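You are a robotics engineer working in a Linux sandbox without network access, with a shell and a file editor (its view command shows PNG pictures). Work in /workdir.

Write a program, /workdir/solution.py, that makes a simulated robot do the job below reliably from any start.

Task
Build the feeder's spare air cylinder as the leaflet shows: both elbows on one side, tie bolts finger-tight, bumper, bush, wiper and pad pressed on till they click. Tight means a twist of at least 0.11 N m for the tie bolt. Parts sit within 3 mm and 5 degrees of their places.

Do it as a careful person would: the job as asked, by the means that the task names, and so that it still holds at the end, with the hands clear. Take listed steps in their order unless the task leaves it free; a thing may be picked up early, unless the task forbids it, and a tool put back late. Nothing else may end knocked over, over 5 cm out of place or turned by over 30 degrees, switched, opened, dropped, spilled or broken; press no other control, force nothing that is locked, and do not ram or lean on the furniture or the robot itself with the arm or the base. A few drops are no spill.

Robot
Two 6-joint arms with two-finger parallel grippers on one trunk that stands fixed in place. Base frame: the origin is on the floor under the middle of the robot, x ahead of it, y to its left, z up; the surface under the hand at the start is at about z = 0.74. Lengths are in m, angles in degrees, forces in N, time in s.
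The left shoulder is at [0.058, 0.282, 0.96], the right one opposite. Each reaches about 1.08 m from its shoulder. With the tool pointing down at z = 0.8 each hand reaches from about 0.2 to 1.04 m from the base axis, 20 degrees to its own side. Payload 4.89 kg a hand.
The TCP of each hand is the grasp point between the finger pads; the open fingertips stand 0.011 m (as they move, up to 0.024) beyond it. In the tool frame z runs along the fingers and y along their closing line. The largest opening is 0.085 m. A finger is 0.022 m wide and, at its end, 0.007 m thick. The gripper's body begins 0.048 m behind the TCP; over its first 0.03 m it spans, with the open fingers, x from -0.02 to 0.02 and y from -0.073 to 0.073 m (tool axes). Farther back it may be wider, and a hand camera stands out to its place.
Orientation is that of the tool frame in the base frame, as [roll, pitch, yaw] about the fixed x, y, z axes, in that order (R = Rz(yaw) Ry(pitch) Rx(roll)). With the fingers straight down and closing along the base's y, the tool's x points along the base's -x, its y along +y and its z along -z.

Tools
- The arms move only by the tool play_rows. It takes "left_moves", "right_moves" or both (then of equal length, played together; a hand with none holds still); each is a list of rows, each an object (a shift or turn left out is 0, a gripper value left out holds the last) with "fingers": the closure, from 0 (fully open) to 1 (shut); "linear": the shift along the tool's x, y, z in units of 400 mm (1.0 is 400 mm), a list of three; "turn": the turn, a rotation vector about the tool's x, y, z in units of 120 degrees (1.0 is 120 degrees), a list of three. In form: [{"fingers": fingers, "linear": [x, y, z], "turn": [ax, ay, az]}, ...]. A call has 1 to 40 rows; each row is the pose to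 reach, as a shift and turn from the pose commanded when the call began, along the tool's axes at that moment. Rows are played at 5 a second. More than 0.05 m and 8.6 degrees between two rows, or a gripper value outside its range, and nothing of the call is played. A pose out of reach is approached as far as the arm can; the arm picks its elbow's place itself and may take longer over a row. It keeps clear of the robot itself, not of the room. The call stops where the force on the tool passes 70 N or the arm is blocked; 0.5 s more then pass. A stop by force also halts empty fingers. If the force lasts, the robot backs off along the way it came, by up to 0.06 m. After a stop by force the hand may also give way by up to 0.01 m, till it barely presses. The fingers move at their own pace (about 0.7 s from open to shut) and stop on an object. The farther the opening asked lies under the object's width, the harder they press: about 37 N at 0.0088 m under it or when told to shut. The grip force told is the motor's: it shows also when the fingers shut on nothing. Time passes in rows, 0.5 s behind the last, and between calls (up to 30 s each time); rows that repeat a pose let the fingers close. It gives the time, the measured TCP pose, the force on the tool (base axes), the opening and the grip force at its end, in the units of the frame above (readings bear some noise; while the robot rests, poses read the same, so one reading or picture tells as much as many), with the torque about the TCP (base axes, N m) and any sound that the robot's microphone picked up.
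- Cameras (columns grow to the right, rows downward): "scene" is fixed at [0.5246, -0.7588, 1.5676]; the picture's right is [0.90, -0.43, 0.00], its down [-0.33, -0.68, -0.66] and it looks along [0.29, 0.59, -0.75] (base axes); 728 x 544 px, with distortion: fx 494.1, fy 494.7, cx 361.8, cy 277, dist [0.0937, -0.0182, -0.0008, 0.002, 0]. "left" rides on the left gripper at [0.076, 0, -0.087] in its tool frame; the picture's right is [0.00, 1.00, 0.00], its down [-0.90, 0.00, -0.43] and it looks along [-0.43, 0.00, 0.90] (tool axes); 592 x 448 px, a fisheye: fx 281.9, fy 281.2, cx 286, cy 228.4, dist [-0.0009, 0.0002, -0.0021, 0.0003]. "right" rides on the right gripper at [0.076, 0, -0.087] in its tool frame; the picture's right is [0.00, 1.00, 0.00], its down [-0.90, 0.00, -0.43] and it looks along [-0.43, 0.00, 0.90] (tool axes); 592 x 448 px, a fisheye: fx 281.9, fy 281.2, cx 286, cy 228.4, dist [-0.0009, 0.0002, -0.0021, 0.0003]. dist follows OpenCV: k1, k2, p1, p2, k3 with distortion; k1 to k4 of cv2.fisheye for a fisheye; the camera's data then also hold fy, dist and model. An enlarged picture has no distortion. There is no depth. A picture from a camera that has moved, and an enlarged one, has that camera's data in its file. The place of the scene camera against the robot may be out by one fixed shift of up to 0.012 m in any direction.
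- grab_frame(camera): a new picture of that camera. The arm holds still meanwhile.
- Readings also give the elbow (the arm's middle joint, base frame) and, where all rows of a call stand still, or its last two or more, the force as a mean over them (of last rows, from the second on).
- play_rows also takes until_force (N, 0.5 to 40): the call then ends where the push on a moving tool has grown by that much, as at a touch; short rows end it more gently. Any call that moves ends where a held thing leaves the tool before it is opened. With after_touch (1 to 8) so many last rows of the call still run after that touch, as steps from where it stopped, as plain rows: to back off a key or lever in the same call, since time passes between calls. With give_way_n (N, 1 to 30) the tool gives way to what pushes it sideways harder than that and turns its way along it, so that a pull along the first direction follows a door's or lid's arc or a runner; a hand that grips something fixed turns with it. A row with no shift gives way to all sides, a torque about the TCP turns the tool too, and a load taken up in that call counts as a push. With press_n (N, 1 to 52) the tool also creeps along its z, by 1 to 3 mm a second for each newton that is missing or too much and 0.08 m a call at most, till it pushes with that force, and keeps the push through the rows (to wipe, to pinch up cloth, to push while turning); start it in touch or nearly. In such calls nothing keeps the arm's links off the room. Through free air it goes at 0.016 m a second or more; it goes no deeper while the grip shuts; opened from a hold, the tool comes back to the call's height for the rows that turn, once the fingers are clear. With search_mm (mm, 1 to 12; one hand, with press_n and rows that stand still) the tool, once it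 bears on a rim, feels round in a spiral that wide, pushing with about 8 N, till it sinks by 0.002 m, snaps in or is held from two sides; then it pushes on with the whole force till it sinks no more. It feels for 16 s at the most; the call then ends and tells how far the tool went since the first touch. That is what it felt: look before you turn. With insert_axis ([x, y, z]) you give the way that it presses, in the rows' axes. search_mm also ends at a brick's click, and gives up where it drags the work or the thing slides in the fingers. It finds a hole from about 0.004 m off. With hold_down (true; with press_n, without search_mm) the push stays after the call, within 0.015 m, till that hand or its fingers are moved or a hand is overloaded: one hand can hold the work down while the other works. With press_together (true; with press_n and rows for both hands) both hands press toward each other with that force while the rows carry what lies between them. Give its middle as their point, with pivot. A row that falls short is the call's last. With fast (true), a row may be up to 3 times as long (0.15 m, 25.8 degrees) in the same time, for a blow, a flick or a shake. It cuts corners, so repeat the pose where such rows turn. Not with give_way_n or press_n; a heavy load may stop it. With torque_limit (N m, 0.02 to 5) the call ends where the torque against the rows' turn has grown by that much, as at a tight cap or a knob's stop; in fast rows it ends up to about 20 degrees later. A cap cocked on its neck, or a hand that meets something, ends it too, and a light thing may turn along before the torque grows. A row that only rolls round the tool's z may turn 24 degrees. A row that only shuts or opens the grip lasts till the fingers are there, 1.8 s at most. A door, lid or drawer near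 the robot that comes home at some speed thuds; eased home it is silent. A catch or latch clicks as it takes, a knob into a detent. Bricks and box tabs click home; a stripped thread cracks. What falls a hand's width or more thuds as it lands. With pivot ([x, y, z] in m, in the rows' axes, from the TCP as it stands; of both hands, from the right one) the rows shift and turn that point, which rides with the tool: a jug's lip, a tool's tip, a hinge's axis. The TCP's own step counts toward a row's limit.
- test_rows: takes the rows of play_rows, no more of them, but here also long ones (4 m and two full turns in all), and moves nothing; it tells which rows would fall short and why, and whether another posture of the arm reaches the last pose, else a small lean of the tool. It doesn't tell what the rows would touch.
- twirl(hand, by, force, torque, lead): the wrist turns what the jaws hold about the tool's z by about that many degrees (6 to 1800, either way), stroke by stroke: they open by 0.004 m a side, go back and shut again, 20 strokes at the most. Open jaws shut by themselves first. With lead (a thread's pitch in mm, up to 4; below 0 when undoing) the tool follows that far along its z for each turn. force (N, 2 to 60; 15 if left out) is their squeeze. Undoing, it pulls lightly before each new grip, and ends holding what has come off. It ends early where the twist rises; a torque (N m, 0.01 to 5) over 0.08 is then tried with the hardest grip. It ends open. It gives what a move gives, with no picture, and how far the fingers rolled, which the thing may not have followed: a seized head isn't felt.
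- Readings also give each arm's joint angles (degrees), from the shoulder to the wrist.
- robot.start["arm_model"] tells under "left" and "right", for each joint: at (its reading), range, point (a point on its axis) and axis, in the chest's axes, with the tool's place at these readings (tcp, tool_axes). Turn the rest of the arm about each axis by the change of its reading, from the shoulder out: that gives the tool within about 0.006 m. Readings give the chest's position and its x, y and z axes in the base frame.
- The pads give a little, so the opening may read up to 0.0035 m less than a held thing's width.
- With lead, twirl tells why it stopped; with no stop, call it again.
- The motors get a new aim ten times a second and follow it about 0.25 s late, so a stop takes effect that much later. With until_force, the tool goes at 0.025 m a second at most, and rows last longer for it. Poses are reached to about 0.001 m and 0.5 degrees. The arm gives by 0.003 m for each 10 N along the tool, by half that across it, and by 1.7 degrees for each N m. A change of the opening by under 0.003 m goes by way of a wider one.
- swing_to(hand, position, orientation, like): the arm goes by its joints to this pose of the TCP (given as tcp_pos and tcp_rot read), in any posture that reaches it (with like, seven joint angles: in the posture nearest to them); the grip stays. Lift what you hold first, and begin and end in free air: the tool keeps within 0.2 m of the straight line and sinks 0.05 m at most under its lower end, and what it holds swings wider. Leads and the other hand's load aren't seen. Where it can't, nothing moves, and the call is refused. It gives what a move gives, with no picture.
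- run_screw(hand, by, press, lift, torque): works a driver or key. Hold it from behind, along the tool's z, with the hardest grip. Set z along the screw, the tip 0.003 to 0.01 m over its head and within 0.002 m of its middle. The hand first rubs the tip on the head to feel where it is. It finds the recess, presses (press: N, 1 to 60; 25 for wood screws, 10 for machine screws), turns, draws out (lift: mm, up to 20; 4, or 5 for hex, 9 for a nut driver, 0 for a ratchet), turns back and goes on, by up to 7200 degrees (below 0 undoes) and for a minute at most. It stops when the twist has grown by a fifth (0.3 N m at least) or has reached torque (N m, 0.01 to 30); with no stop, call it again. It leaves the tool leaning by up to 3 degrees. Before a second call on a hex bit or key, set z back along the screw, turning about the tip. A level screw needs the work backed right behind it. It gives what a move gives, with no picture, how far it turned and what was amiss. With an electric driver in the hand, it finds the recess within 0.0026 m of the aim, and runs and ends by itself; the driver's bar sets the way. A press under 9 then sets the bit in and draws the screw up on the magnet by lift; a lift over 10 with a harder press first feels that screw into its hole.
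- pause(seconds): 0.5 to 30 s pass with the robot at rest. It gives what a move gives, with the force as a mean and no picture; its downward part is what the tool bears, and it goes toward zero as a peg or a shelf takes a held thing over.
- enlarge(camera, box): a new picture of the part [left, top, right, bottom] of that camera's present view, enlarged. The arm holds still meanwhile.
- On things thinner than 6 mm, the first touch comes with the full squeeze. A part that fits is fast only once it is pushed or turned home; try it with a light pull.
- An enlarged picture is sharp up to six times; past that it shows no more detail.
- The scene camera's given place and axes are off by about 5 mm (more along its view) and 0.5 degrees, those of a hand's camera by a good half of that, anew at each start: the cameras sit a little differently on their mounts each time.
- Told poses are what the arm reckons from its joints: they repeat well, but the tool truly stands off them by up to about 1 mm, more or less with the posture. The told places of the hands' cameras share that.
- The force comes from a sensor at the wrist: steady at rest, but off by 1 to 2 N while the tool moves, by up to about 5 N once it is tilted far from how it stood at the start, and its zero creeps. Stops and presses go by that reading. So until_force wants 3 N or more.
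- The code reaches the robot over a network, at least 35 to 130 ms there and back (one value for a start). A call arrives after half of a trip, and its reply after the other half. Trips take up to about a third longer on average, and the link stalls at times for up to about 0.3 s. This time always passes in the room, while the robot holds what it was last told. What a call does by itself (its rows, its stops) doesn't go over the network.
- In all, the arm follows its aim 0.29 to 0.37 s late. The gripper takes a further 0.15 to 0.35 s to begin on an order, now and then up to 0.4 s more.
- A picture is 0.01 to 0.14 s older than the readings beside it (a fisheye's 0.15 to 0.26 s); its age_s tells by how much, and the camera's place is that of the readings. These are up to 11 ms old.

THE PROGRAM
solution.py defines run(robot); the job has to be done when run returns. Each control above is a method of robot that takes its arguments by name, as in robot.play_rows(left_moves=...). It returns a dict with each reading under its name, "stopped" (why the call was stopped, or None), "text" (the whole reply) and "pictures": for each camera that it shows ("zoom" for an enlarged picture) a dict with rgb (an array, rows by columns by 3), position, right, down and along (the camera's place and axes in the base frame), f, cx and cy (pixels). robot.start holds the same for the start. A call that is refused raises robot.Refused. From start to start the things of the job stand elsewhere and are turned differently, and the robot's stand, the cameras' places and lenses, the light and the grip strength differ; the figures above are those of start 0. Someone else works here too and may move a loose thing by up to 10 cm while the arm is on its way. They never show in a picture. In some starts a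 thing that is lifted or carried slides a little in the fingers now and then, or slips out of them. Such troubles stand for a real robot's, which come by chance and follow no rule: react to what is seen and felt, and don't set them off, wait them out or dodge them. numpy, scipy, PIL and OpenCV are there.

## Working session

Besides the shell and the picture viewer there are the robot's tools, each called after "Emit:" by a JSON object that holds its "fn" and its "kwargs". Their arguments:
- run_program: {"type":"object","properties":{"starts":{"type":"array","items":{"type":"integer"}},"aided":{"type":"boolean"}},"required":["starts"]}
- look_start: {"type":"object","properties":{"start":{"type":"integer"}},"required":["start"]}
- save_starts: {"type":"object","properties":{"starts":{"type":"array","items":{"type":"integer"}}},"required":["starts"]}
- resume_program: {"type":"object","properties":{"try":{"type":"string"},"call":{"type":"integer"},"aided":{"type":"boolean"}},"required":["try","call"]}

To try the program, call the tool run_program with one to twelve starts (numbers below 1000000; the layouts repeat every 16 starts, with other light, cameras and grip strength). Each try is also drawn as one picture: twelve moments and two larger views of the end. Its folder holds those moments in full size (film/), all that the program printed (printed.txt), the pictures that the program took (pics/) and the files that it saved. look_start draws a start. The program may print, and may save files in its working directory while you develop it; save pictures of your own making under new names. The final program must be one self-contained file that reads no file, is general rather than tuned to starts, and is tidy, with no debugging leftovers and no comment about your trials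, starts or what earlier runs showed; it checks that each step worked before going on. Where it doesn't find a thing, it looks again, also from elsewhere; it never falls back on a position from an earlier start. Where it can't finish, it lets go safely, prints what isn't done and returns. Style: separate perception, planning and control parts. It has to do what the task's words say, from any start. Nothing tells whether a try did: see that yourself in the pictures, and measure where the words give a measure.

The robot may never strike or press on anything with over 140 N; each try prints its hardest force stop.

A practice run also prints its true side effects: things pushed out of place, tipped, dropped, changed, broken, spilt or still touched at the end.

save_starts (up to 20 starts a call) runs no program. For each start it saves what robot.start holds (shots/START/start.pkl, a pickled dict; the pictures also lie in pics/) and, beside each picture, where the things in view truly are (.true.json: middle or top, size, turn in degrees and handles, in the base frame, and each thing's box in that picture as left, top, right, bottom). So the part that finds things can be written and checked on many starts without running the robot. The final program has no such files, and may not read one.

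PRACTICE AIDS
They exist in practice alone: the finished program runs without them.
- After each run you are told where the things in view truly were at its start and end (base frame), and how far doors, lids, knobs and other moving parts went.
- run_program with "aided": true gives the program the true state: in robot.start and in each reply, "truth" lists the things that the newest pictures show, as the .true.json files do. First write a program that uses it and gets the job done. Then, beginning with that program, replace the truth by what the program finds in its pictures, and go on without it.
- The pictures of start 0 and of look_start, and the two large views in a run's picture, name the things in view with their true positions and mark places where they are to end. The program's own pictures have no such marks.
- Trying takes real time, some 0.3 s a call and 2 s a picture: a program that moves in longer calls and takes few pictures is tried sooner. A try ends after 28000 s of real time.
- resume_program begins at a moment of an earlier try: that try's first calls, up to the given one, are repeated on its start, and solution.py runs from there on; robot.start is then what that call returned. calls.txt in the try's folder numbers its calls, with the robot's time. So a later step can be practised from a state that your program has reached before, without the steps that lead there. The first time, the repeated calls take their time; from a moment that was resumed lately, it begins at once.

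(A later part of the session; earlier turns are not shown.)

```bash
cd /workdir; ls; wc -l dev/*.py; cat dev/mk.sh; cat dev/a_model.py
```

```text
__pycache__
dev
pics
runs
shots
solution.py
start0
   103 dev/a_model.py
   288 dev/b_shape.py
    52 dev/base.py
    19 dev/cam.py
     9 dev/crop.py
   204 dev/d1_top.py
   129 dev/d2_eyes.py
   344 dev/d_fit.py
    34 dev/dbg.py
    15 dev/e1.py
    27 dev/e2.py
    31 dev/e3.py
   457 dev/e_plan.py
     6 dev/ed.py
    11 dev/f1.py
    17 dev/f2.py
    23 dev/f3.py
    22 dev/f4.py
    24 dev/f5.py
   306 dev/f_ctrl.py
    25 dev/fl.py
    12 dev/g.py
   353 dev/g_job.py
   146 dev/j1.py
    15 dev/lay.py
    20 dev/lib.py
     5 dev/m1.py
    27 dev/m2.py
    10 dev/m3.py
    19 dev/mc.py
    26 dev/mkres.py
     7 dev/mont.py
    33 dev/rec.py
    14 dev/res_state.py
    12 dev/show.py
  1976 dev/solution_dev_last.py
    47 dev/spy.py
    29 dev/t1.py
    13 dev/t10.py
    30 dev/t11.py
    11 dev/t12.py
    10 dev/t13.py
    23 dev/t2.py
    24 dev/t3.py
    26 dev/t4.py
    22 dev/t5.py
    25 dev/t6.py
     6 dev/t7.py
     7 dev/t8.py
    14 dev/t9.py
    29 dev/x0.py
     8 dev/x1.py
     3 dev/x2.py
    49 dev/x3.py
  5197 total
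#!/bin/bash
# mk.sh [dev files...]
cd /workdir/dev
cat a_model.py b_shape.py d_fit.py d1_top.py d2_eyes.py e_plan.py f_ctrl.py g_job.py "$@" > ../solution.py
python3 -m py_compile ../solution.py; python3 -m pyflakes ../solution.py 2>/dev/null | head
"""Builds the spare air cylinder on its fixture, step by step as the leaflet shows.

Parts: geometry (shapes of things and of the robot), perception, planning, control, job.
Lengths are in metres and angles in degrees unless a name or a table says otherwise.
"""
from copy import copy
from dataclasses import dataclass, replace

import cv2
import numpy as np
from scipy.spatial import cKDTree
from scipy.spatial.transform import Rotation

# ======================================================================================
# Geometry
# ======================================================================================

MM = 0.001
UP = np.array([0.0, 0.0, 1.0])
TOOL_DOWN = np.diag([-1.0, 1.0, -1.0])
HANDS = ("left", "right")
BENCH_HEIGHT = 0.74
FULL_OPENING = 0.085
TOPPLED, OVERTURNED = 40, 150      # a thing that leans more than this lies on its side, or upside down
CAMERA_PLACE = np.array([0.076, 0.0, -0.087])
CAMERA_LOOK = np.array([-0.43, 0.0, 0.903])


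def unit(v):
    return v / (np.linalg.norm(v, axis=-1, keepdims=True) + 1e-12)


def about_z(angle):
    c, s = np.cos(np.radians(angle)), np.sin(np.radians(angle))
    return np.array([[c, -s, 0.0], [s, c, 0.0], [0.0, 0.0, 1.0]])


def angle_between(a, b):
    return float(np.degrees(np.arccos(np.clip(unit(a) @ unit(b), -1, 1))))


def wrapped(angle, period=360.0):
    return (angle + period / 2) % period - period / 2


@dataclass(frozen=True)
class Frame:
    """A place and an orientation."""
    p: np.ndarray
    R: np.ndarray

    def __matmul__(self, other):
        return Frame(self.p + self.R @ other.p, self.R @ other.R)

    def inverse(self):
        return Frame(-self.R.T @ self.p, self.R.T)

    def to_world(self, points):
        return points @ self.R.T + self.p

    def to_local(self, points):
        return (points - self.p) @ self.R

    def shifted(self, shift):
        return Frame(self.p + shift, self.R)

    def nudged(self, step):
        """Shifted by step[:3] and turned by step[3:] (radians), along its own axes."""
        return self @ Frame(np.asarray(step[:3]), Rotation.from_rotvec(step[3:]).as_matrix())

    def swung(self, pivot, axis, angle):
        turn = Rotation.from_rotvec(np.radians(angle) * axis).as_matrix()
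        return Frame(pivot + turn @ (self.p - pivot), turn @ self.R)

    @property
    def axis(self):
        return self.R[:, 2]

    @property
    def lean(self):
        return angle_between(self.axis, UP)

    @property
    def heading(self):
        return float(np.degrees(np.arctan2(self.R[1, 0], self.R[0, 0])))


def upright(place, heading=0.0):
    return Frame(np.array(place, float), about_z(heading))


def downhill(frame):
    """A leaning frame, turned about its own axis so that its x points down the slope."""
    return frame @ upright([0, 0, 0], np.degrees(np.arctan2(-frame.R[2, 1], -frame.R[2, 0])))


def tool_turn(yaw, tilt, roll=0.0):
    """Fingers down, then tilted to point towards the heading yaw, with the camera underneath."""
    return Rotation.from_euler("ZYX", [yaw, -tilt, roll], degrees=True).as_matrix() @ TOOL_DOWN


def tool_angles(R):
    return Rotation.from_matrix(R @ TOOL_DOWN).as_euler("ZYX", degrees=True) * [1, -1, 1]
```

```bash
cd /workdir; cat dev/e_plan.py
```

```text
# ======================================================================================
# Planning
# ======================================================================================

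HOVER = 0.018            # gap under a carried part while it is measured over the assembly
PRISING_OPENING = 0.03
LONG_STROKE = (30, 0.003)      # on a bolt's head: the turn to either side, and the height over the usual grip
FIRM_STROKE = (18, -0.007)     # more of the pads on the head gives more twist, but less room to turn


class ArmModel:
    """Where an arm's links lie for a tool pose, with the elbow up."""

    def __init__(self, model, chest):
        points = np.array(model["point"]) + chest
        across, wrist_axis, roll_axis = (np.array(model["axis"][k]) for k in (1, 5, 6))

        def in_plane(v):
            return np.linalg.norm(v - (v @ across) * across)

        self.base = points[0]
        self.upper, self.fore = in_plane(points[3] - points[1]), in_plane(points[4] - points[3])
        self.offset = (points[5] - self.base) @ across
        self.wrist = abs((points[6] - points[5]) @ wrist_axis)
        self.tool = abs((np.array(model["tcp"]) + chest - points[5]) @ roll_axis)

    def posture(self, tool):
        """Spare reach, the last joint's angle and the links as (end, end, radius); None if out of reach."""
        wrist = tool.p - self.tool * tool.axis
        x, y, _ = wrist - self.base
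        if np.hypot(x, y) < 0.2:
            return None
        bearing = np.arctan2(y, x) - np.arcsin(self.offset / np.hypot(x, y))
        ahead, left, _ = about_z(np.degrees(bearing)).T
        inward = left * np.sign(self.offset)
        knuckle = unit(np.cross(tool.axis, left))
        bend = wrist - self.wrist * knuckle
        end = bend - self.offset * left
        forward, rise = (end - self.base) @ ahead, end[2] - self.base[2]
        far = np.hypot(forward, rise)
        spare = self.upper + self.fore - far
        roll = np.degrees(np.arctan2(np.cross(-knuckle, tool.R[:, 0]) @ tool.axis, -knuckle @ tool.R[:, 0]))
        if spare < 0.003 or forward < 0.16 or abs(tool.axis @ left) > 0.85 or abs(roll) > 168:
            return None
        lift = np.arctan2(rise, forward) + np.arccos((self.upper ** 2 + far ** 2 - self.fore ** 2) / (2 * self.upper * far))
        elbow = self.base + self.upper * (np.cos(lift) * ahead + np.sin(lift) * UP)
        links = [(tool.p - 0.13 * tool.axis, wrist - 0.02 * tool.axis, 0.042),
                 (wrist, bend - 0.02 * knuckle, 0.047),
                 (bend, end - 0.015 * inward, 0.05),
                 (end, elbow, 0.052),
                 (elbow + 0.02 * inward, elbow + 0.15 * inward, 0.07),
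                 (elbow + 0.138 * inward, self.base + 0.138 * inward, 0.065)]
        return spare, roll, links

    def within_reach(self, tool, spare=0.008):
        """The pose, drawn level towards the middle of the arm's range as far as it has to be."""
        way = unit((tool.p - self.base) * [1, 1, 0])
        way *= -1 if np.linalg.norm((tool.p - self.base)[:2]) > 0.58 else 1
        for pull in np.arange(0, 0.25, 0.005):
            posture = self.posture(tool.shifted(pull * way))
            if posture and posture[0] >= spare:
                return tool.shifted(pull * way)
        return None

    def angles(self, tool):
        """Yaw, tilt and roll, with the yaw counted on the side where the last joint has it."""
        angles, (x, y, _) = tool_angles(tool.R), tool.p - self.tool * tool.axis - self.base
        bearing = np.degrees(np.arctan2(y, x) - np.arcsin(self.offset / max(np.hypot(x, y), 0.2)))
        return np.r_[bearing + wrapped(angles[0] - bearing), angles[1:]]

    def between(self, start, goal, step=0.04, turn=7.0):
        """Poses from just after start to goal; a thing that is upright at both ends stays so."""
        first, last = self.angles(start), self.angles(goal)
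        count = int(max(np.linalg.norm(goal.p - start.p) / step, np.linalg.norm(last - first) / turn)) + 1
        return [Frame(start.p + s * (goal.p - start.p), tool_turn(*(first + s * (last - first))))
                for s in np.arange(1, count + 1) / count]


def box_distances(points, boxes):
    gaps = np.maximum(np.maximum(boxes[:, None, :, 0] - points, points - boxes[:, None, :, 1]), 0)
    return np.sqrt((gaps ** 2).sum(-1).min(1, initial=1.0))


def line_distance(points, a, b):
    along = np.clip((points - a) @ (b - a) / ((b - a) @ (b - a)), 0, 1)
    return np.sqrt(((points - a - along[:, None] * (b - a)) ** 2).sum(1).min(initial=1.0))


HAND_FITTINGS = np.array([[(0.064, 0.099), (-0.021, 0.021), (-0.116, -0.082)],
                          [(0.03, 0.07), (-0.012, 0.012), (-0.128, -0.1)],
                          [(-0.055, -0.03), (-0.019, 0.019), (-0.121, -0.082)],
                          [(-0.034, 0.034), (-0.034, 0.034), (-0.13, -0.094)]])


def grip_point(part, tilt):
    """Where the part's foot lies in the tool frame when it is held upright with that tilt."""
    sine = np.sin(np.radians(tilt))
    crossing = 0.011 * np.sin(np.radians(np.clip(2 * tilt, -90, 90)))
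    rise = part.grip * MM + 0.011 * abs(sine) - crossing * sine
    return np.array([crossing, 0, fingertip(part.width * MM - 0.001)]) - rise * tool_turn(0, tilt)[2]


def tool_for(part, frame, yaw, tilt):
    """The tool's pose that holds the part where it is, with yaw and tilt in the part's own axes."""
    if part is SEAL:
        turn = tool_turn(0, 0, tilt)
        wall = np.array([0, -0.026 * np.sign(tilt), 0.0])
        return frame @ upright([0, 0, 0], yaw) @ Frame(wall - turn[:, 2] * fingertip(0.013), turn)
    turn = frame.R @ tool_turn(yaw, tilt)
    return Frame(frame.p - turn @ grip_point(part, tilt), turn)


def lift_for(part):
    """How far a part is lifted straight up before it is carried off."""
    return 0.06 if part in BOLTS else 0.035


def stroke_poses(bolt, seat, grasp, stroke):
    """The poses on the bolt's head at the start, in the middle and at the end of a stroke."""
    swing, rise = stroke
    return [tool_for(bolt, seat.shifted(rise * UP), grasp.yaw + turn, grasp.tilt) for turn in (swing, 0, -swing)]


def prising_pose(frame, yaw, side, away, rise):
    """The pose that puts one slanting fingertip away and rise (mm) from the middle of the seal's foot."""
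    turn = tool_turn(0, 0, 40 * side)
    finger = np.array([0, -side * PRISING_OPENING / 2, fingertip(PRISING_OPENING)])
    return frame @ upright([0, 0, 0], yaw) @ Frame(np.array([0, -side * away, rise]) * MM - turn @ finger, turn)


def prised(frame, yaw, side):
    """Where the seal lies once that finger has lifted one side of it onto the peg."""
    return downhill((frame @ upright([0, 0, 0], yaw)).nudged([0, 0.006 * side, 0.001, -np.radians(10) * side, 0, 0]))


@dataclass(frozen=True)
class Grasp:
    """A way to come at a part: yaw and tilt in its own axes, and the offset from the usual grip, turned by yaw."""
    hand: str
    yaw: float
    tilt: float
    opening: float
    cost: float = 0.0
    offset: tuple = (0.0, 0.0, 0.0)

    def tool(self, part, frame):
        return tool_for(part, frame @ upright([0, 0, 0], self.yaw) @ upright(self.offset), 0, self.tilt)

    def raised(self, frame, height):
        """The same grasp of a part at that frame, with the hand higher."""
        return replace(self, offset=tuple(self.offset + max(height, 0.0) * (frame.R @ about_z(self.yaw))[2]))


def tip_level(part, tool):
    """The height of the fingers' lowest corner when they are shut on the part."""
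    return tool.p[2] + fingertip(part.width * MM - 0.001) * tool.R[2, 2] - 0.011 * abs(tool.R[2, 0])


def overlap(part, frame, tool):
    """How far the fingers reach below the top of the part."""
    return part.shape.levels(frame)[1] - tip_level(part, tool)


def waist_grasp(hand, part, tilt):
    """A grasp with the ends of the pads on the part's axis, and with a level closing line if the part leans."""
    waist = 0.07 if part is ROD else min((part.grip + 15.6) * MM, part.shape.height - 0.006)
    pads = tool_for(part, upright([0, 0, 0]), 0, tilt).to_world((fingertip(part.width * MM) - 0.011) * UP)
    return Grasp(hand, 180 * (tilt < 0), tilt, part.width * MM + 0.011, offset=tuple(waist * UP - pads))


def resting(part, spot, heading, lean):
    """The frame of a part that lies on the spot, leaning towards the heading."""
    turn = Rotation.from_euler("ZY", [heading, lean], degrees=True).as_matrix()
    frame = Frame(spot - turn[:, 2] * part.shape.height / 2, turn)
    return frame.shifted((spot[2] - part.shape.levels(frame)[0]) * UP)


def cheapest(grasps):
    return min((grasp for grasp in grasps if grasp and np.isfinite(grasp.cost)), key=lambda grasp: grasp.cost, default=None)


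class Planner:
    """Chooses grasps, viewpoints and routes that are within reach and clear of everything known."""

    YAWS = np.arange(-180, 180, 15)

    def __init__(self, start, bench):
        self.arms = {hand: ArmModel(start["arm_model"][hand], np.array(start["chest position"])) for hand in HANDS}
        self.bench = bench

    def rest(self, hand):
        base = self.arms[hand].base
        return Frame(np.array([base[0] + 0.3, 0.3 if hand == "left" else -0.48, self.bench.height + 0.36]), tool_turn(0, 0))

    def lookout(self, hand, x, y):
        """A pose high over the bench from where the camera sees all round (x, y)."""
        place = np.array([np.clip(x, 0.45, 0.88), np.clip(y, -0.45, 0.38), self.bench.height + 0.35])
        return self.arms[hand].within_reach(Frame(place, tool_turn(0, 5 if x > 0.8 else 0)))

    def viewpoints(self, hand, point):
        """Poses from which the camera looks at the point from different sides and distances."""
        points, side = self.obstacles(hand), 1 if hand == "right" else -1
        for yaw, tilt, nearest in ((0, 35, 0.17), (-70, 0, 0.17), (-70, -10, 0.3), (0, -15, 0.32), (110, -10, 0.3), (100, 0, 0.17)):
            turn = tool_turn(yaw * side, tilt)
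            for far in np.arange(nearest, 0.45, 0.03):
                pose = self.arms[hand].within_reach(Frame(point - turn @ (CAMERA_PLACE + far * CAMERA_LOOK), turn))
                if pose and min(self.clearance(hand, pose, FULL_OPENING, points)) > 0.04:
                    yield pose
                    break

    def obstacles(self, hand, *without):
        """Points on all that this hand has to keep clear of, the other arm at rest included."""
        other = HANDS[1 - HANDS.index(hand)]
        rest = self.rest(other)
        ball = unit(box_surface(np.array([(-1.0, 1.0)] * 3), 0.8))
        links = self.arms[other].posture(rest)[2] + [(rest.p + 0.05 * UP, rest.p + 0.1 * UP, 0.09)]
        skin = [centre + radius * ball for a, b, radius in links for centre in np.linspace(a, b, 6)]
        return np.vstack([self.bench.points(*without)] + skin)

    def clearance(self, hand, tool, opening, points, load=None, room=True):
        """Least gaps of the fingertips and of all the rest to the points and, with room, to bench and wall."""
        posture = self.arms[hand].posture(tool)
        if posture is None:
            return -1.0, -1.0
        floor, wall = (self.bench.height, self.bench.wall) if room else (-np.inf, np.inf)
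        boxes = np.vstack([Gripper(opening).boxes, HAND_FITTINGS])
        near = tool.to_local(points[((points - (tool.p - 0.05 * tool.axis)) ** 2).sum(1) < 0.17 ** 2])
        over_floor = tool.p[2] + (boxes * tool.R[2][:, None]).min(2).sum(1) - floor
        off_wall = wall - tool.p[1] - (boxes * tool.R[1][:, None]).max(2).sum(1)
        gaps = np.min([box_distances(near, boxes), over_floor, off_wall], axis=0)
        tips = np.isin(np.arange(len(boxes)), (0, 1, 5, 6))
        rest = [gaps[~tips].min()]
        for a, b, radius in posture[2]:
            near = points[((points > np.minimum(a, b) - 0.11) & (points < np.maximum(a, b) + 0.11)).all(1)]
            rest.append(min(line_distance(near, a, b), min(a[2], b[2]) - floor, wall - max(a[1], b[1])) - radius)
        if load:
            shape, frame = load[0], tool @ load[1]
            local = frame.to_local(points)
            beside = np.maximum(np.hypot(local[:, 0], local[:, 1]) - shape.span, 0)
            rest.append(np.hypot(beside, np.maximum(np.abs(local[:, 2] - shape.height / 2) - shape.height / 2, 0)).min())
        return gaps[tips].min(), min(rest)

    def column_cost(self, hand, tool, opening, points, rise):
        """The cost of coming straight down to a pose from rise above it; infinite if that can't be done."""
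        postures = [self.arms[hand].posture(tool.shifted(h * UP)) for h in (0, rise)]
        if None in postures:
            return np.inf
        tips, rest = 1.0, 1.0
        for h in np.linspace(0, rise, int(rise / 0.04) + 2):
            gaps = self.clearance(hand, tool.shifted(h * UP), opening, points)
            tips, rest = min(tips, gaps[0]), min(rest, gaps[1])
            if tips < 0.0015 or rest < 0.004:
                return np.inf
        spare = min(posture[0] for posture in postures)
        return (max(0, 1 - tips / 0.005) + 3 * max(0, 1 - rest / 0.025) ** 2 + 6 * max(0, 1 - rest / 0.008)
                + 2 * max(0, 1 - spare / 0.04) ** 2 + 0.5 * (postures[0][1] / 150) ** 2 + self._rod_cost(hand, tool, opening, points))

    def _rod_cost(self, hand, tool, opening, points):
        """The loose rod falls at a touch, so it is given more room than other things."""
        if ROD not in self.bench.loose():
            return 0.0
        near = points[np.linalg.norm((points - self.bench.places[ROD].p)[:, :2], axis=1) < 0.026]
        gap = min(self.clearance(hand, tool, opening, near, room=False))
        return 5 * max(0, 1 - gap / 0.03) ** 2

    def best_yaw(self, part, frame, grasp, yaws, rise):
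        """The grasp turned to the cheapest of the yaws, or of all yaws if none are given."""
        def best_of(choices):
            return cheapest(replace(turned, cost=grasp.cost + self.column_cost(grasp.hand, turned.tool(part, frame), grasp.opening, points, rise))
                            for turned in (replace(grasp, yaw=yaw) for yaw in choices))

        points = self.obstacles(grasp.hand, part)
        best = best_of(yaws or self.YAWS)
        if not yaws and (best is None or best.cost > grasp.cost + 1.5):
            best = cheapest([best, best_of(self.YAWS + 5), best_of(self.YAWS + 10)])
        return best

    def taking(self, hand, part, frame, tilt, yaws=None):
        """The best way to take the part from that frame."""
        if part is SEAL:
            high_side = [-90 * np.sign(tilt)] if frame.lean > 4 else yaws
            return self.best_yaw(part, frame.shifted(0.004 * UP), Grasp(hand, 0, tilt, 0.018), high_side, lift_for(part))
        if part is CAP:
            yaws = yaws or [0, 180]
        best = self.best_yaw(part, frame, Grasp(hand, 0, tilt, part.width * MM + 0.014), yaws, lift_for(part))
        higher = 0.006 if part is ROD else min(0.006, 0.25 * (part.face.height - part.grip) * MM)
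        for offset in [(0, 0, higher)] + [(-0.009, 0, 0), (-0.009, 0, higher), (-0.016, 0, higher)] * (part is CAP):
            if best is None or best.cost > 2.5:
                cramped = Grasp(hand, 0, tilt, part.width * MM + 0.008, 1.0, offset)
                best = cheapest([best, self.best_yaw(part, frame, cramped, yaws, lift_for(part))])
        return best

    def picking_up(self, hand, part, frame, tilt, lean):
        """The best way to take a fallen part so that it can be put on the bench with that lean."""
        grasp = waist_grasp(hand, part, tilt)
        for place in (frame, resting(part, self.bench.height * UP, 0, lean)):
            grasp = grasp.raised(place, self.bench.height + 0.002 - tip_level(part, grasp.tool(part, place)))
        yaws = [grasp.yaw] if frame.lean < OVERTURNED else [0, 180] if part is CAP else None
        spare = frame.to_world(part.grip * MM * UP)[2] - tip_level(part, grasp.tool(part, frame)) - 0.003
        for height in np.arange(0, max(spare, MM) if frame.lean < OVERTURNED else MM, 0.002):
            best = self.best_yaw(part, frame, grasp.raised(frame, height), yaws, lift_for(part))
            if best:
                return replace(best, cost=best.cost + self._across(hand, frame))
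        return None

    def still_clear(self, part, frame, grasp):
        """Whether a chosen grasp keeps off other things now that the part has been measured."""
        tool = grasp.tool(part, frame).shifted(0.004 * UP)
        return min(self.clearance(grasp.hand, tool, grasp.opening, self.obstacles(grasp.hand, part))) > 0.001

    def fitting(self, hand, part, tilt, **changes):
        """The best way to hold the part at its seat; changes apply to the usual grasp."""
        seat = self.bench.seat(part).shifted((0.014 if part is SEAL else 0.003) * UP)
        yaws = [yaw for yaw in ([0, 180] if part is CAP else self.YAWS) if abs(wrapped(yaw + seat.heading)) < 110]
        grasp = replace(Grasp(hand, 0, tilt, part.width * MM + 0.007), **changes)
        return self.best_yaw(part, seat, grasp, yaws, part.entry * MM + HOVER)

    def regripping(self, part, above):
        """The best way to grip a fitted part again, past one that sits above it."""
        def shuts_freely(grasp):
            tool = grasp.tool(part, self.bench.seat(part))
            return self.clearance(grasp.hand, tool, part.width * MM, self.obstacles(grasp.hand, part))[1] > 0.004

        opening = max(part.width, above.width) * MM + 0.01
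        grasps = [self.fitting(hand, part, tilt, opening=opening) for hand in HANDS for tilt in {*part.tilts, *SLANTED}]
        return cheapest(grasp for grasp in grasps if grasp and shuts_freely(grasp))

    def _across(self, hand, frame):
        return 5 * max(0.0, -frame.p[1] * np.sign(self.arms[hand].base[1]))

    def transfer(self, part, frame):
        """The best pair of grasps, at the frame and at the part's seat, as (cost, take, fit)."""
        best = (np.inf, None, None)
        if frame.lean > TOPPLED:
            for take in filter(None, (self.picking_up(hand, part, frame, 45, 0) for hand in HANDS if part.slender)):
                fit = self.fitting(take.hand, part, take.tilt, offset=take.offset)
                if fit and take.cost + fit.cost < best[0]:
                    best = (take.cost + fit.cost, take, fit)
            return best
        for rank, tilt in enumerate(part.tilts):
            for hand in sorted(HANDS, key=lambda hand: self._across(hand, frame)):
                handicap = 0.4 * rank + self._across(hand, frame)
                fit = handicap + 1.0 < best[0] and self.fitting(hand, part, tilt)
                take = fit and self.taking(hand, part, frame, tilt, [fit.yaw] if part is CAP else None)
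                if take and take.cost + fit.cost + handicap < best[0]:
                    best = (take.cost + fit.cost + handicap, take, fit)
        return best

    def free_spots(self, hand, part, lean=0):
        """Places on the bare bench where the part may be put down, handiest first."""
        (near, far), (right, left) = self.bench.edges
        x, y = np.mgrid[near + 0.08:far - 0.2:0.03, right + 0.1:left - 0.15:0.03]
        spots = np.c_[x.ravel(), y.ravel()]
        room = cKDTree(self.bench.points(part)[:, :2]).query(spots)[0]
        handy = np.array([0.62, 0.6 * self.arms[hand].base[1]])
        order = np.argsort(np.linalg.norm(spots - handy, axis=1) - 2 * np.minimum(room, 0.13))
        needed = np.hypot(part.shape.span, part.shape.height / 2 * (lean == 90)) + 0.03
        return [np.r_[spots[k], self.bench.height] for k in order if room[k] > needed]

    def _handy(self, part, place):
        """Whether there is room to go on with a part that has been put down there."""
        if place.lean > TOPPLED and not part.slender:
            onward = cheapest(self.picking_up(hand, part, place, place.lean - 45, place.lean - 90) for hand in HANDS)
        else:
            onward = self.transfer(part, place)[1]
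        return onward is not None and onward.cost < (2.5 if place.lean > TOPPLED else 1.5)

    def putting_down(self, part, grasp, lean=0):
        """Where, on the bare bench, a part held with that grasp can be put with that lean."""
        headings = self.YAWS[::2] if lean == 90 else self.bench.fixture.heading + np.array([0, 45, -45] if part is CAP else [0])
        yaws = [180 * (grasp.tilt < 0)] if lean == 90 else [grasp.yaw] if part is CAP else None
        for spot in self.free_spots(grasp.hand, part, lean)[:60]:
            places = [resting(part, spot, heading, lean) for heading in headings]
            puts = [self.best_yaw(part, place.shifted(0.004 * UP * (part is SEAL)), grasp, yaws, lift_for(part)) for place in places]
            for put, place in sorted((pair for pair in zip(puts, places) if pair[0]), key=lambda pair: pair[0].cost):
                if self._handy(part, place):
                    return place @ upright([0, 0, 0], put.yaw - grasp.yaw)
        return None

    def detour(self, part, frame):
        """A way to move a part that cannot be fitted from where it is, as (take, new frame).

        A fallen part is turned upright by quarter turns, and first moved as it lies if there is no room for that.
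        """
        for lean in range(90 * (part.slender and frame.lean > TOPPLED), int(frame.lean) + 50, 90):
            takes = [self.picking_up(hand, part, frame, tilt, lean) for hand in HANDS for tilt in range(-135, 181, 45)
                     if frame.lean > 12 and part is not SEAL and max(abs(abs(tilt) - frame.lean), abs(abs(tilt) - lean)) < 65]
            for hand in HANDS if frame.lean < TOPPLED else ():
                for take in filter(None, (self.taking(hand, part, frame, tilt) for tilt in (part.tilts if part is SEAL else (0, 15, 30, 45)))):
                    takes.append(replace(take, cost=take.cost + abs(take.tilt) / 40 + self._across(hand, frame)))
            for take in sorted(filter(None, takes), key=lambda take: take.cost)[:4]:
                place = self.putting_down(part, take, lean)
                if place:
                    return take, place
        return None

    def prising(self, frame):
        """The best side from which to lift the seal's edge onto its peg; the tilt's sign tells the finger."""
        hand = min(HANDS, key=lambda hand: self._across(hand, frame))
        points, grasps = self.obstacles(hand, SEAL, PEG_BOARD), []
        for yaw in self.YAWS:
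            for tilt in SEAL.tilts:
                side = np.sign(tilt)
                cost = self.column_cost(hand, prising_pose(frame, yaw, side, 38, 0), PRISING_OPENING, points, 0.03)
                take = np.isfinite(cost) and self.taking(hand, SEAL, prised(frame, yaw, side), tilt)
                grasps.append(take and Grasp(hand, yaw, tilt, PRISING_OPENING, cost + take.cost))
        return cheapest(grasps)

    def turning(self, bolt):
        """The grasp, in the middle of a stroke, whose fingers close across the way to the rod."""
        seat = self.bench.seat(bolt)
        x, y = BOLT_PLACES[BOLTS.index(bolt)]
        yaw = wrapped(np.degrees(np.arctan2(y, x)) + seat.heading, 180) - seat.heading
        grasps = []
        for hand in HANDS:
            points = self.obstacles(hand, bolt, ROD)
            for tilt in (0, 3):
                grasp = Grasp(hand, yaw, tilt, 0.021)
                cost = sum(self.column_cost(hand, pose, grasp.opening, points, 0.005)
                           for stroke in (LONG_STROKE, FIRM_STROKE) for pose in stroke_poses(bolt, seat, grasp, stroke)[::2])
                grasps.append(replace(grasp, cost=cost + 2 * tilt))
        return cheapest(grasps)

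    def route(self, hand, start, goal, opening, load=None):
        """Poses from start to goal, by way of a roomy place if there is no direct way."""
        path = self._hop(hand, start, goal, opening, load)
        if path is None:
            roomy = Frame(np.array([0.6, 0.7 * self.arms[hand].base[1], self.bench.height + 0.4]), goal.R)
            hops = [self._hop(hand, *ends, opening, load) for ends in ((start, roomy), (roomy, goal))]
            path = None if None in hops else hops[0] + hops[1]
        return path

    def _hop(self, hand, start, goal, opening, load):
        """Poses from start to goal: up, across and down, as low as is clear of things."""
        points, arm, wanted = self.obstacles(hand), self.arms[hand], 0.035
        lowest = max(start.p[2], goal.p[2])
        best = (0.004, None)
        for level in np.arange(lowest, max(lowest, self.bench.height + 0.46) + 0.01, 0.03):
            over = [pose.shifted((level - pose.p[2]) * UP) for pose in (start, goal)]
            legs = [arm.between(start, over[0]), arm.between(*over), arm.between(over[1], goal)]
            path = [arm.within_reach(pose, 0.004) for leg in legs for pose in leg]
            if any(pose is None for pose in path):
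                continue
            gap = wanted
            for k, pose in enumerate(path):
                plumb = any(np.linalg.norm((pose.p - end.p)[:2]) < 1e-4 for end in (start, goal))
                if not plumb or len(legs[0]) - 1 <= k < len(legs[0]) + len(legs[1]):
                    gap = min(gap, *self.clearance(hand, pose, opening, points, load))
                if gap <= best[0]:
                    break
            if gap >= wanted:
                return path
            if gap > best[0] + 0.001:
                best = (gap, path)
        return best[1]
```

```bash
cd /workdir; cat dev/g_job.py
```

```text
# ======================================================================================
# The job
# ======================================================================================

class Job:
    """Takes the leaflet's steps in order, and checks each before going on."""

    ATTEMPTS = 7
    SURVEY_SPOTS = {"left": [(0.58, 0.3), (0.88, 0.3), (0.88, 0.0)], "right": [(0.58, -0.36), (0.88, -0.36), (0.58, -0.02)]}

    def __init__(self, robot):
        self.bench = Bench(BENCH_HEIGHT)
        self.planner = Planner(robot.start, self.bench)
        self.eyes = Eyes(robot, self.bench)
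        self.ears = Ears()
        readings = dict(robot.start)
        self.hands = {hand: Hand(robot, hand, readings, self.ears, self.planner) for hand in HANDS}
        self.surveys = 0
        self.first_survey = None
        self.origins = {}
        self.strays = set()
        self.unfinished = []

    def park(self, hand):
        rest = self.planner.rest(hand)
        if np.linalg.norm(self.hands[hand].tool.p - rest.p) > 0.02:
            self.hands[hand].travel(rest)

    def use(self, hand):
        """That hand, with the other one out of its way."""
        self.park(HANDS[1 - HANDS.index(hand)])
        return self.hands[hand]

    # ---- finding things

    def survey(self):
        """Maps the loose things anew, each time from slightly different spots."""
        shift = about_z(130 * self.surveys)[:2, 0] * (0.06 if self.surveys else 0.0)
        self.surveys += 1
        views = []
        for hand, spots in self.SURVEY_SPOTS.items():
            arm = self.use(hand)
            for spot in spots:
                arm.travel(self.planner.lookout(hand, *(spot + shift)))
                arm.open_wide()
                views.append(self.eyes.wide(arm))
        before = {thing: self.bench.places.pop(thing) for thing in self.bench.loose()}
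        survey = Survey(views, self.bench)
        survey.enter_all()
        self.bench.places = {**{thing: frame for thing, frame in before.items() if thing not in BOLTS}, **self.bench.places}
        return survey

    def prepare(self):
        """Maps the bench and calibrates both cameras on the fixture."""
        for hand, arm in self.hands.items():
            arm.glide(self.planner.rest(hand), 0.04)
        survey = self.survey()
        while self.surveys < 3 and not all(thing in self.bench.places for thing in (FIXTURE, *RACKS, *LEAFLET_ORDER)):
            survey = self.survey()
        if FIXTURE not in self.bench.places:
            raise Trouble("the fixture was not found")
        sightings = [self.calibrate(self.use(hand)) for hand in HANDS]
        self.bench.places[FIXTURE] = Frame(np.mean([sighting.frame.p for sighting in sightings], axis=0),
                                           Rotation.from_matrix([s.frame.R for s in sightings]).mean().as_matrix())
        for view in survey.views:
            view.frame = view.frame.nudged(self.eyes.mounts[view.hand])
        survey.refine()
        self.first_survey = survey

    def calibrate(self, arm):
        for _ in range(3):
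            views = []
            for pose in self.planner.viewpoints(arm.hand, self.bench.fixture.p + 0.04 * UP):
                arm.travel(pose)
                views.append(self.eyes.close_up(arm, FIXTURE.shape, self.bench.fixture, 0.016, (0.035, 1)))
            sighting = self.eyes.calibrate(arm.hand, views)
            if sighting.support > 0.5:
                self.bench.places[FIXTURE] = sighting.frame
                return sighting
        raise Trouble("the fixture could not be measured")

    def search_seat(self, arm, part):
        """Looks for the part on the assembly from two sides; gives the better sighting."""
        sightings = [Sighting(self.bench.seat(part), 0.0)]
        for pose in list(self.planner.viewpoints(arm.hand, self.bench.seat(part).p + part.grip * MM * UP))[:2]:
            arm.travel(pose)
            sightings.append(self.eyes.at_seat(arm, part))
        return max(sightings, key=lambda sighting: sighting.support)

    def examine(self, part, spot):
        """Looks at a spot from all sides, and maps the part if it lies there; tells whether it does."""
        arm, views = self.use("left" if spot[1] > 0 else "right"), []
        for pose in list(self.planner.viewpoints(arm.hand, spot)):
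            arm.travel(pose)
            arm.open_wide()
            views.append(self.eyes.around(arm, part, spot))
        self.bench.places.pop(part, None)
        frame = measure_fallen(views, part, spot, self.bench)
        if frame:
            self.bench.places[part] = frame
        return frame is not None

    def search(self, part, survey):
        """Looks for a part that may have fallen: where the survey hints at it, then on the assembly."""
        hints = [[frame.to_world(part.shape.heart)] if frame else [] for frame in (self.bench.places.get(part), self.origins.get(part))]
        if any(self.examine(part, spot) for spot in hints[0] + survey.new_patches(self.first_survey, part) + hints[1]):
            survey.enter_surroundings()
            return
        sighting = self.search_seat(self.use("right"), part)
        if sighting.support < 0.7 or not self.bench.threaded(part, sighting.frame):
            raise Trouble(f"the {part.name} was not found")
        self.bench.places[part] = sighting.frame

    def locate(self, part):
        """Makes sure from above that the part, and what stands round it, are where the map has them."""
        if part in self.bench.places and part not in self.strays:
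            x, y, _ = self.bench.places[part].p
            arm = self.use("left" if y > 0 else "right")
            arm.travel(self.planner.lookout(arm.hand, x - 0.02, y))
            gone = self.eyes.missing(self.eyes.wide(arm))
            if not gone:
                return
            for thing in gone:
                del self.bench.places[thing]
        survey = self.survey()
        if part not in self.bench.places or (part in self.strays and part not in BOLTS):
            self.search(part, survey)

    def sight(self, arm, part):
        """Measures the part from just above it."""
        sighting = self.eyes.standing(arm, part)
        if sighting.support < 0.5:
            del self.bench.places[part]
            raise Trouble(f"the {part.name} is not where it was")
        leaning_seal = part is SEAL and sighting.frame.lean > 4
        self.bench.places[part] = downhill(sighting.frame) if leaning_seal else sighting.frame
        return self.bench.places[part]

    # ---- fetching a part

    def prise_seal(self):
        """The seal sits too close round its peg to be gripped till one side of it is lifted."""
        way = self.planner.prising(self.bench.places[SEAL])
        if way is None:
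            raise Trouble("there is no room to get at the seal")
        arm, side = self.use(way.hand), np.sign(way.tilt)
        arm.set_opening(way.opening)
        arm.travel(prising_pose(self.bench.places[SEAL], way.yaw, side, 34, 30))
        frame = self.sight(arm, SEAL)
        if self.bench.on_peg(frame):
            self.bench.places[SEAL] = prised(frame, way.yaw, side)
            arm.prise(frame, way)

    def take(self, part, grasp):
        """Grips the part and, unless it is on the assembly already, lifts it clear."""
        arm, planned = self.use(grasp.hand), grasp.tool(part, self.bench.places[part])
        arm.set_opening(grasp.opening)
        arm.travel(planned.shifted((overlap(part, self.bench.places[part], planned) + 0.028) * UP))
        frame = self.sight(arm, part)
        turned = np.degrees(Rotation.from_matrix(planned.R.T @ grasp.tool(part, frame).R).magnitude())
        if turned > 20 or (part is SEAL and self.bench.on_peg(frame)) or not self.planner.still_clear(part, frame, grasp):
            raise Trouble(f"the {part.name} does not lie as expected")
        arm.grip(part, frame, grasp)
        del self.bench.places[part]
        if not self.bench.threaded(part, frame):
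            self.origins[part] = frame
        if part is SEAL or not self.bench.threaded(part, frame):
            arm.lift(lift_for(part) * (frame.axis if part in BOLTS and frame.lean < TOPPLED else UP))
        return arm

    def set_down(self, arm, frame):
        part = arm.part
        arm.travel(arm.carrying(frame.shifted(lift_for(part) * UP)))
        if part in BOLTS and frame.lean < TOPPLED:
            arm.lower(frame, -4, 4)
        else:
            arm.peck(frame, np.zeros(3), 20, -4)
        self.bench.places[part] = frame
        arm.withdraw()

    def fetch(self, part):
        """Takes the part in a way that lets it be fitted; gives the hand and the seat, turned to suit."""
        if part not in self.bench.places or not self.bench.threaded(part, self.bench.places[part]):
            self.locate(part)
        if part is SEAL and self.bench.on_peg(self.bench.places[part]):
            self.prise_seal()
        for _ in range(5):
            _, take, fit = self.planner.transfer(part, self.bench.places[part])
            if take:
                return self.take(part, take), self.bench.seat(part) @ upright([0, 0, 0], fit.yaw - take.yaw)
            take, place = self.planner.detour(part, self.bench.places[part]) or (None, None)
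            if take is None:
                break
            self.set_down(self.take(part, take), place)
            if place.lean > TOPPLED and not self.examine(part, place.to_world(part.shape.heart)):
                raise Trouble(f"the {part.name} did not stay where it was put")
        raise Trouble(f"there is no room to take the {part.name}")

    # ---- fitting a part

    def regauge(self, arm):
        """Measures how the part sits in the fingers."""
        sighting, view = self.eyes.in_hand(arm)
        if sighting.score > 0.65:
            if sighting.frame.lean > 12 and arm.part not in BOLTS:
                raise Trouble(f"the {arm.part.name} sits askew in the fingers")
            arm.hold = arm.tool.inverse() @ sighting.frame
        return view

    def insert(self, arm, seat, anew):
        """Brings the held part down to its seat: from where it is if that is on the way, else from above."""
        part = arm.part
        depth, home = (4, 6) if part.clicks else (-4, 13 if part is SEAL else 2.2)
        for from_above in (anew or not self.bench.threaded(part, arm.held), True):
            if from_above:
                arm.travel(arm.carrying(seat.shifted((part.entry * MM + HOVER) * UP)))
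                view = self.regauge(arm)
                if part in BOLTS and not arm.lower(seat.shifted(self.eyes.bolt_hole(arm, view)), part.entry - 8, part.entry - 4):
                    continue
            if part.clicks:
                arm.slacken()
            if arm.lower(seat, depth, home):
                if part.clicks and not arm.clicked():
                    arm.push_home(seat)
                return
        raise Trouble(f"the {part.name} does not go home")

    def tamp_seal(self, arm):
        yaw, opening = tool_angles(arm.aim.R)[0], 0.052
        place = self.bench.seat(SEAL).p + (SEAL.shape.height + fingertip(opening)) * UP
        for turn in (0, -90 * np.sign(yaw or 1)):
            arm.tamp(Frame(place, tool_turn(yaw + turn, 0)), opening, [6])

    def confirm(self, arm, part):
        """Looks whether the part that was let go sits on its seat."""
        sighting = self.eyes.at_seat(arm, part)
        if part is SEAL and self.bench.threaded(part, sighting.frame) and not self.bench.seated(part, sighting.frame):
            self.tamp_seal(arm)
            sighting = self.eyes.at_seat(arm, part)
        if sighting.support < 0.3:
            sighting = self.search_seat(arm, part)
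        if sighting.support < 0.3:
            del self.bench.places[part]
            raise Trouble(f"the {part.name} is not on the assembly")
        if sighting.support > 0.6 and not self.bench.seated(part, sighting.frame):
            self.bench.places[part] = sighting.frame
            raise Trouble(f"the {part.name} does not sit right")
        if part.clicks:
            raise Trouble(f"the {part.name} has not clicked")

    def press_again(self, part, above):
        """Grips a part that may have sprung loose under a later one, and pushes it home."""
        seat, grasp = self.bench.seat(part), self.planner.regripping(part, above)
        if grasp is None:
            raise Trouble(f"there is no room to press the {part.name} again")
        arm, rise = self.use(grasp.hand), part.entry * MM + HOVER
        arm.set_opening(grasp.opening)
        arm.travel(grasp.tool(part, seat).shifted(rise * UP))
        arm.grip(part, seat, grasp)
        arm.slacken()
        arm.push_home(seat.shifted(-0.002 * UP))
        arm.let_go(grasp.opening)
        arm.rise(rise)

    def attempt(self, part, anew=False):
        arm, seat = self.fetch(part)
        self.insert(arm, seat, anew)
        self.bench.places[part] = self.bench.seat(part)
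        on_top = arm.tool.shifted(overlap(part, arm.held, arm.tool) * UP)
        arm.withdraw()
        for beneath in CLICKED_BENEATH.get(part, ()):
            if self.ears.pops and self.ears.balance < part.clicks:
                self.press_again(beneath, part)
        if part.clicks and not arm.clicked():
            self.use(arm.hand).tamp(on_top, max(part.width - 14, 20) * MM, [12, 18, 26])
        if not (part.clicks and arm.clicked()):
            self.confirm(arm, part)
        self.bench.fitted.add(part)

    def free_hands(self):
        """Puts down what a hand still holds, and notes where a part that it has lost may be."""
        for arm in self.hands.values():
            part = arm.part
            if part is None:
                continue
            if arm.holds(part):
                origin = self.origins.get(part) or upright(self.planner.free_spots(arm.hand, part)[0])
                pegged = part.foot and part not in BOLTS
                self.set_down(arm, pegged and self.planner.putting_down(part, arm.grasp) or origin)
                continue
            self.strays.add(part)
            if np.linalg.norm((arm.held.p - self.bench.seat(part).p)[:2]) < 0.012:
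                self.bench.places[part] = self.bench.seat(part)
            arm.let_go()

    def fit(self, part):
        self.ears.begin_step()
        for attempt in range(self.ATTEMPTS):
            if attempt == 3:
                self.strays.add(part)
            try:
                self.free_hands()
                return self.attempt(part)
            except Trouble as trouble:
                print(f"Trying again: {trouble}.")
        raise Trouble(f"the {part.name} could not be fitted")

    def reset(self, bolt):
        """Draws a bolt that does not bite and sets it in anew."""
        self.bench.fitted.discard(bolt)
        try:
            self.attempt(bolt, anew=True)
        except Trouble:
            self.fit(bolt)

    def tighten(self, bolt):
        for turn in range(4):
            if turn == 2:
                self.reset(bolt)
            try:
                grasp = self.planner.turning(bolt)
                if grasp is None:
                    raise Trouble(f"no hand can turn {bolt.name}")
                return self.use(grasp.hand).tighten(bolt, self.bench.seat(bolt), grasp)
            except Trouble as trouble:
                print(f"Trying again: {trouble}.")
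        self.unfinished.append(f"{bolt.name} is not tight")

    def build(self):
        self.prepare()
        for part in LEAFLET_ORDER:
            self.fit(part)
            if part is BOLTS[-1]:
                for bolt in BOLTS:
                    self.tighten(bolt)

    def leave(self):
        self.free_hands()
        for hand in HANDS:
            self.park(hand)


def run(robot):
    job = Job(robot)
    for stage in (job.build, job.leave):
        try:
            stage()
        except Trouble as trouble:
            print(f"Stopped: {trouble}.")
    undone = [f"the {part.name} is not fitted" for part in LEAFLET_ORDER if part not in job.bench.fitted] + job.unfinished
    print("Not done: " + "; ".join(undone) + "." if undone else "The cylinder is built.")
```

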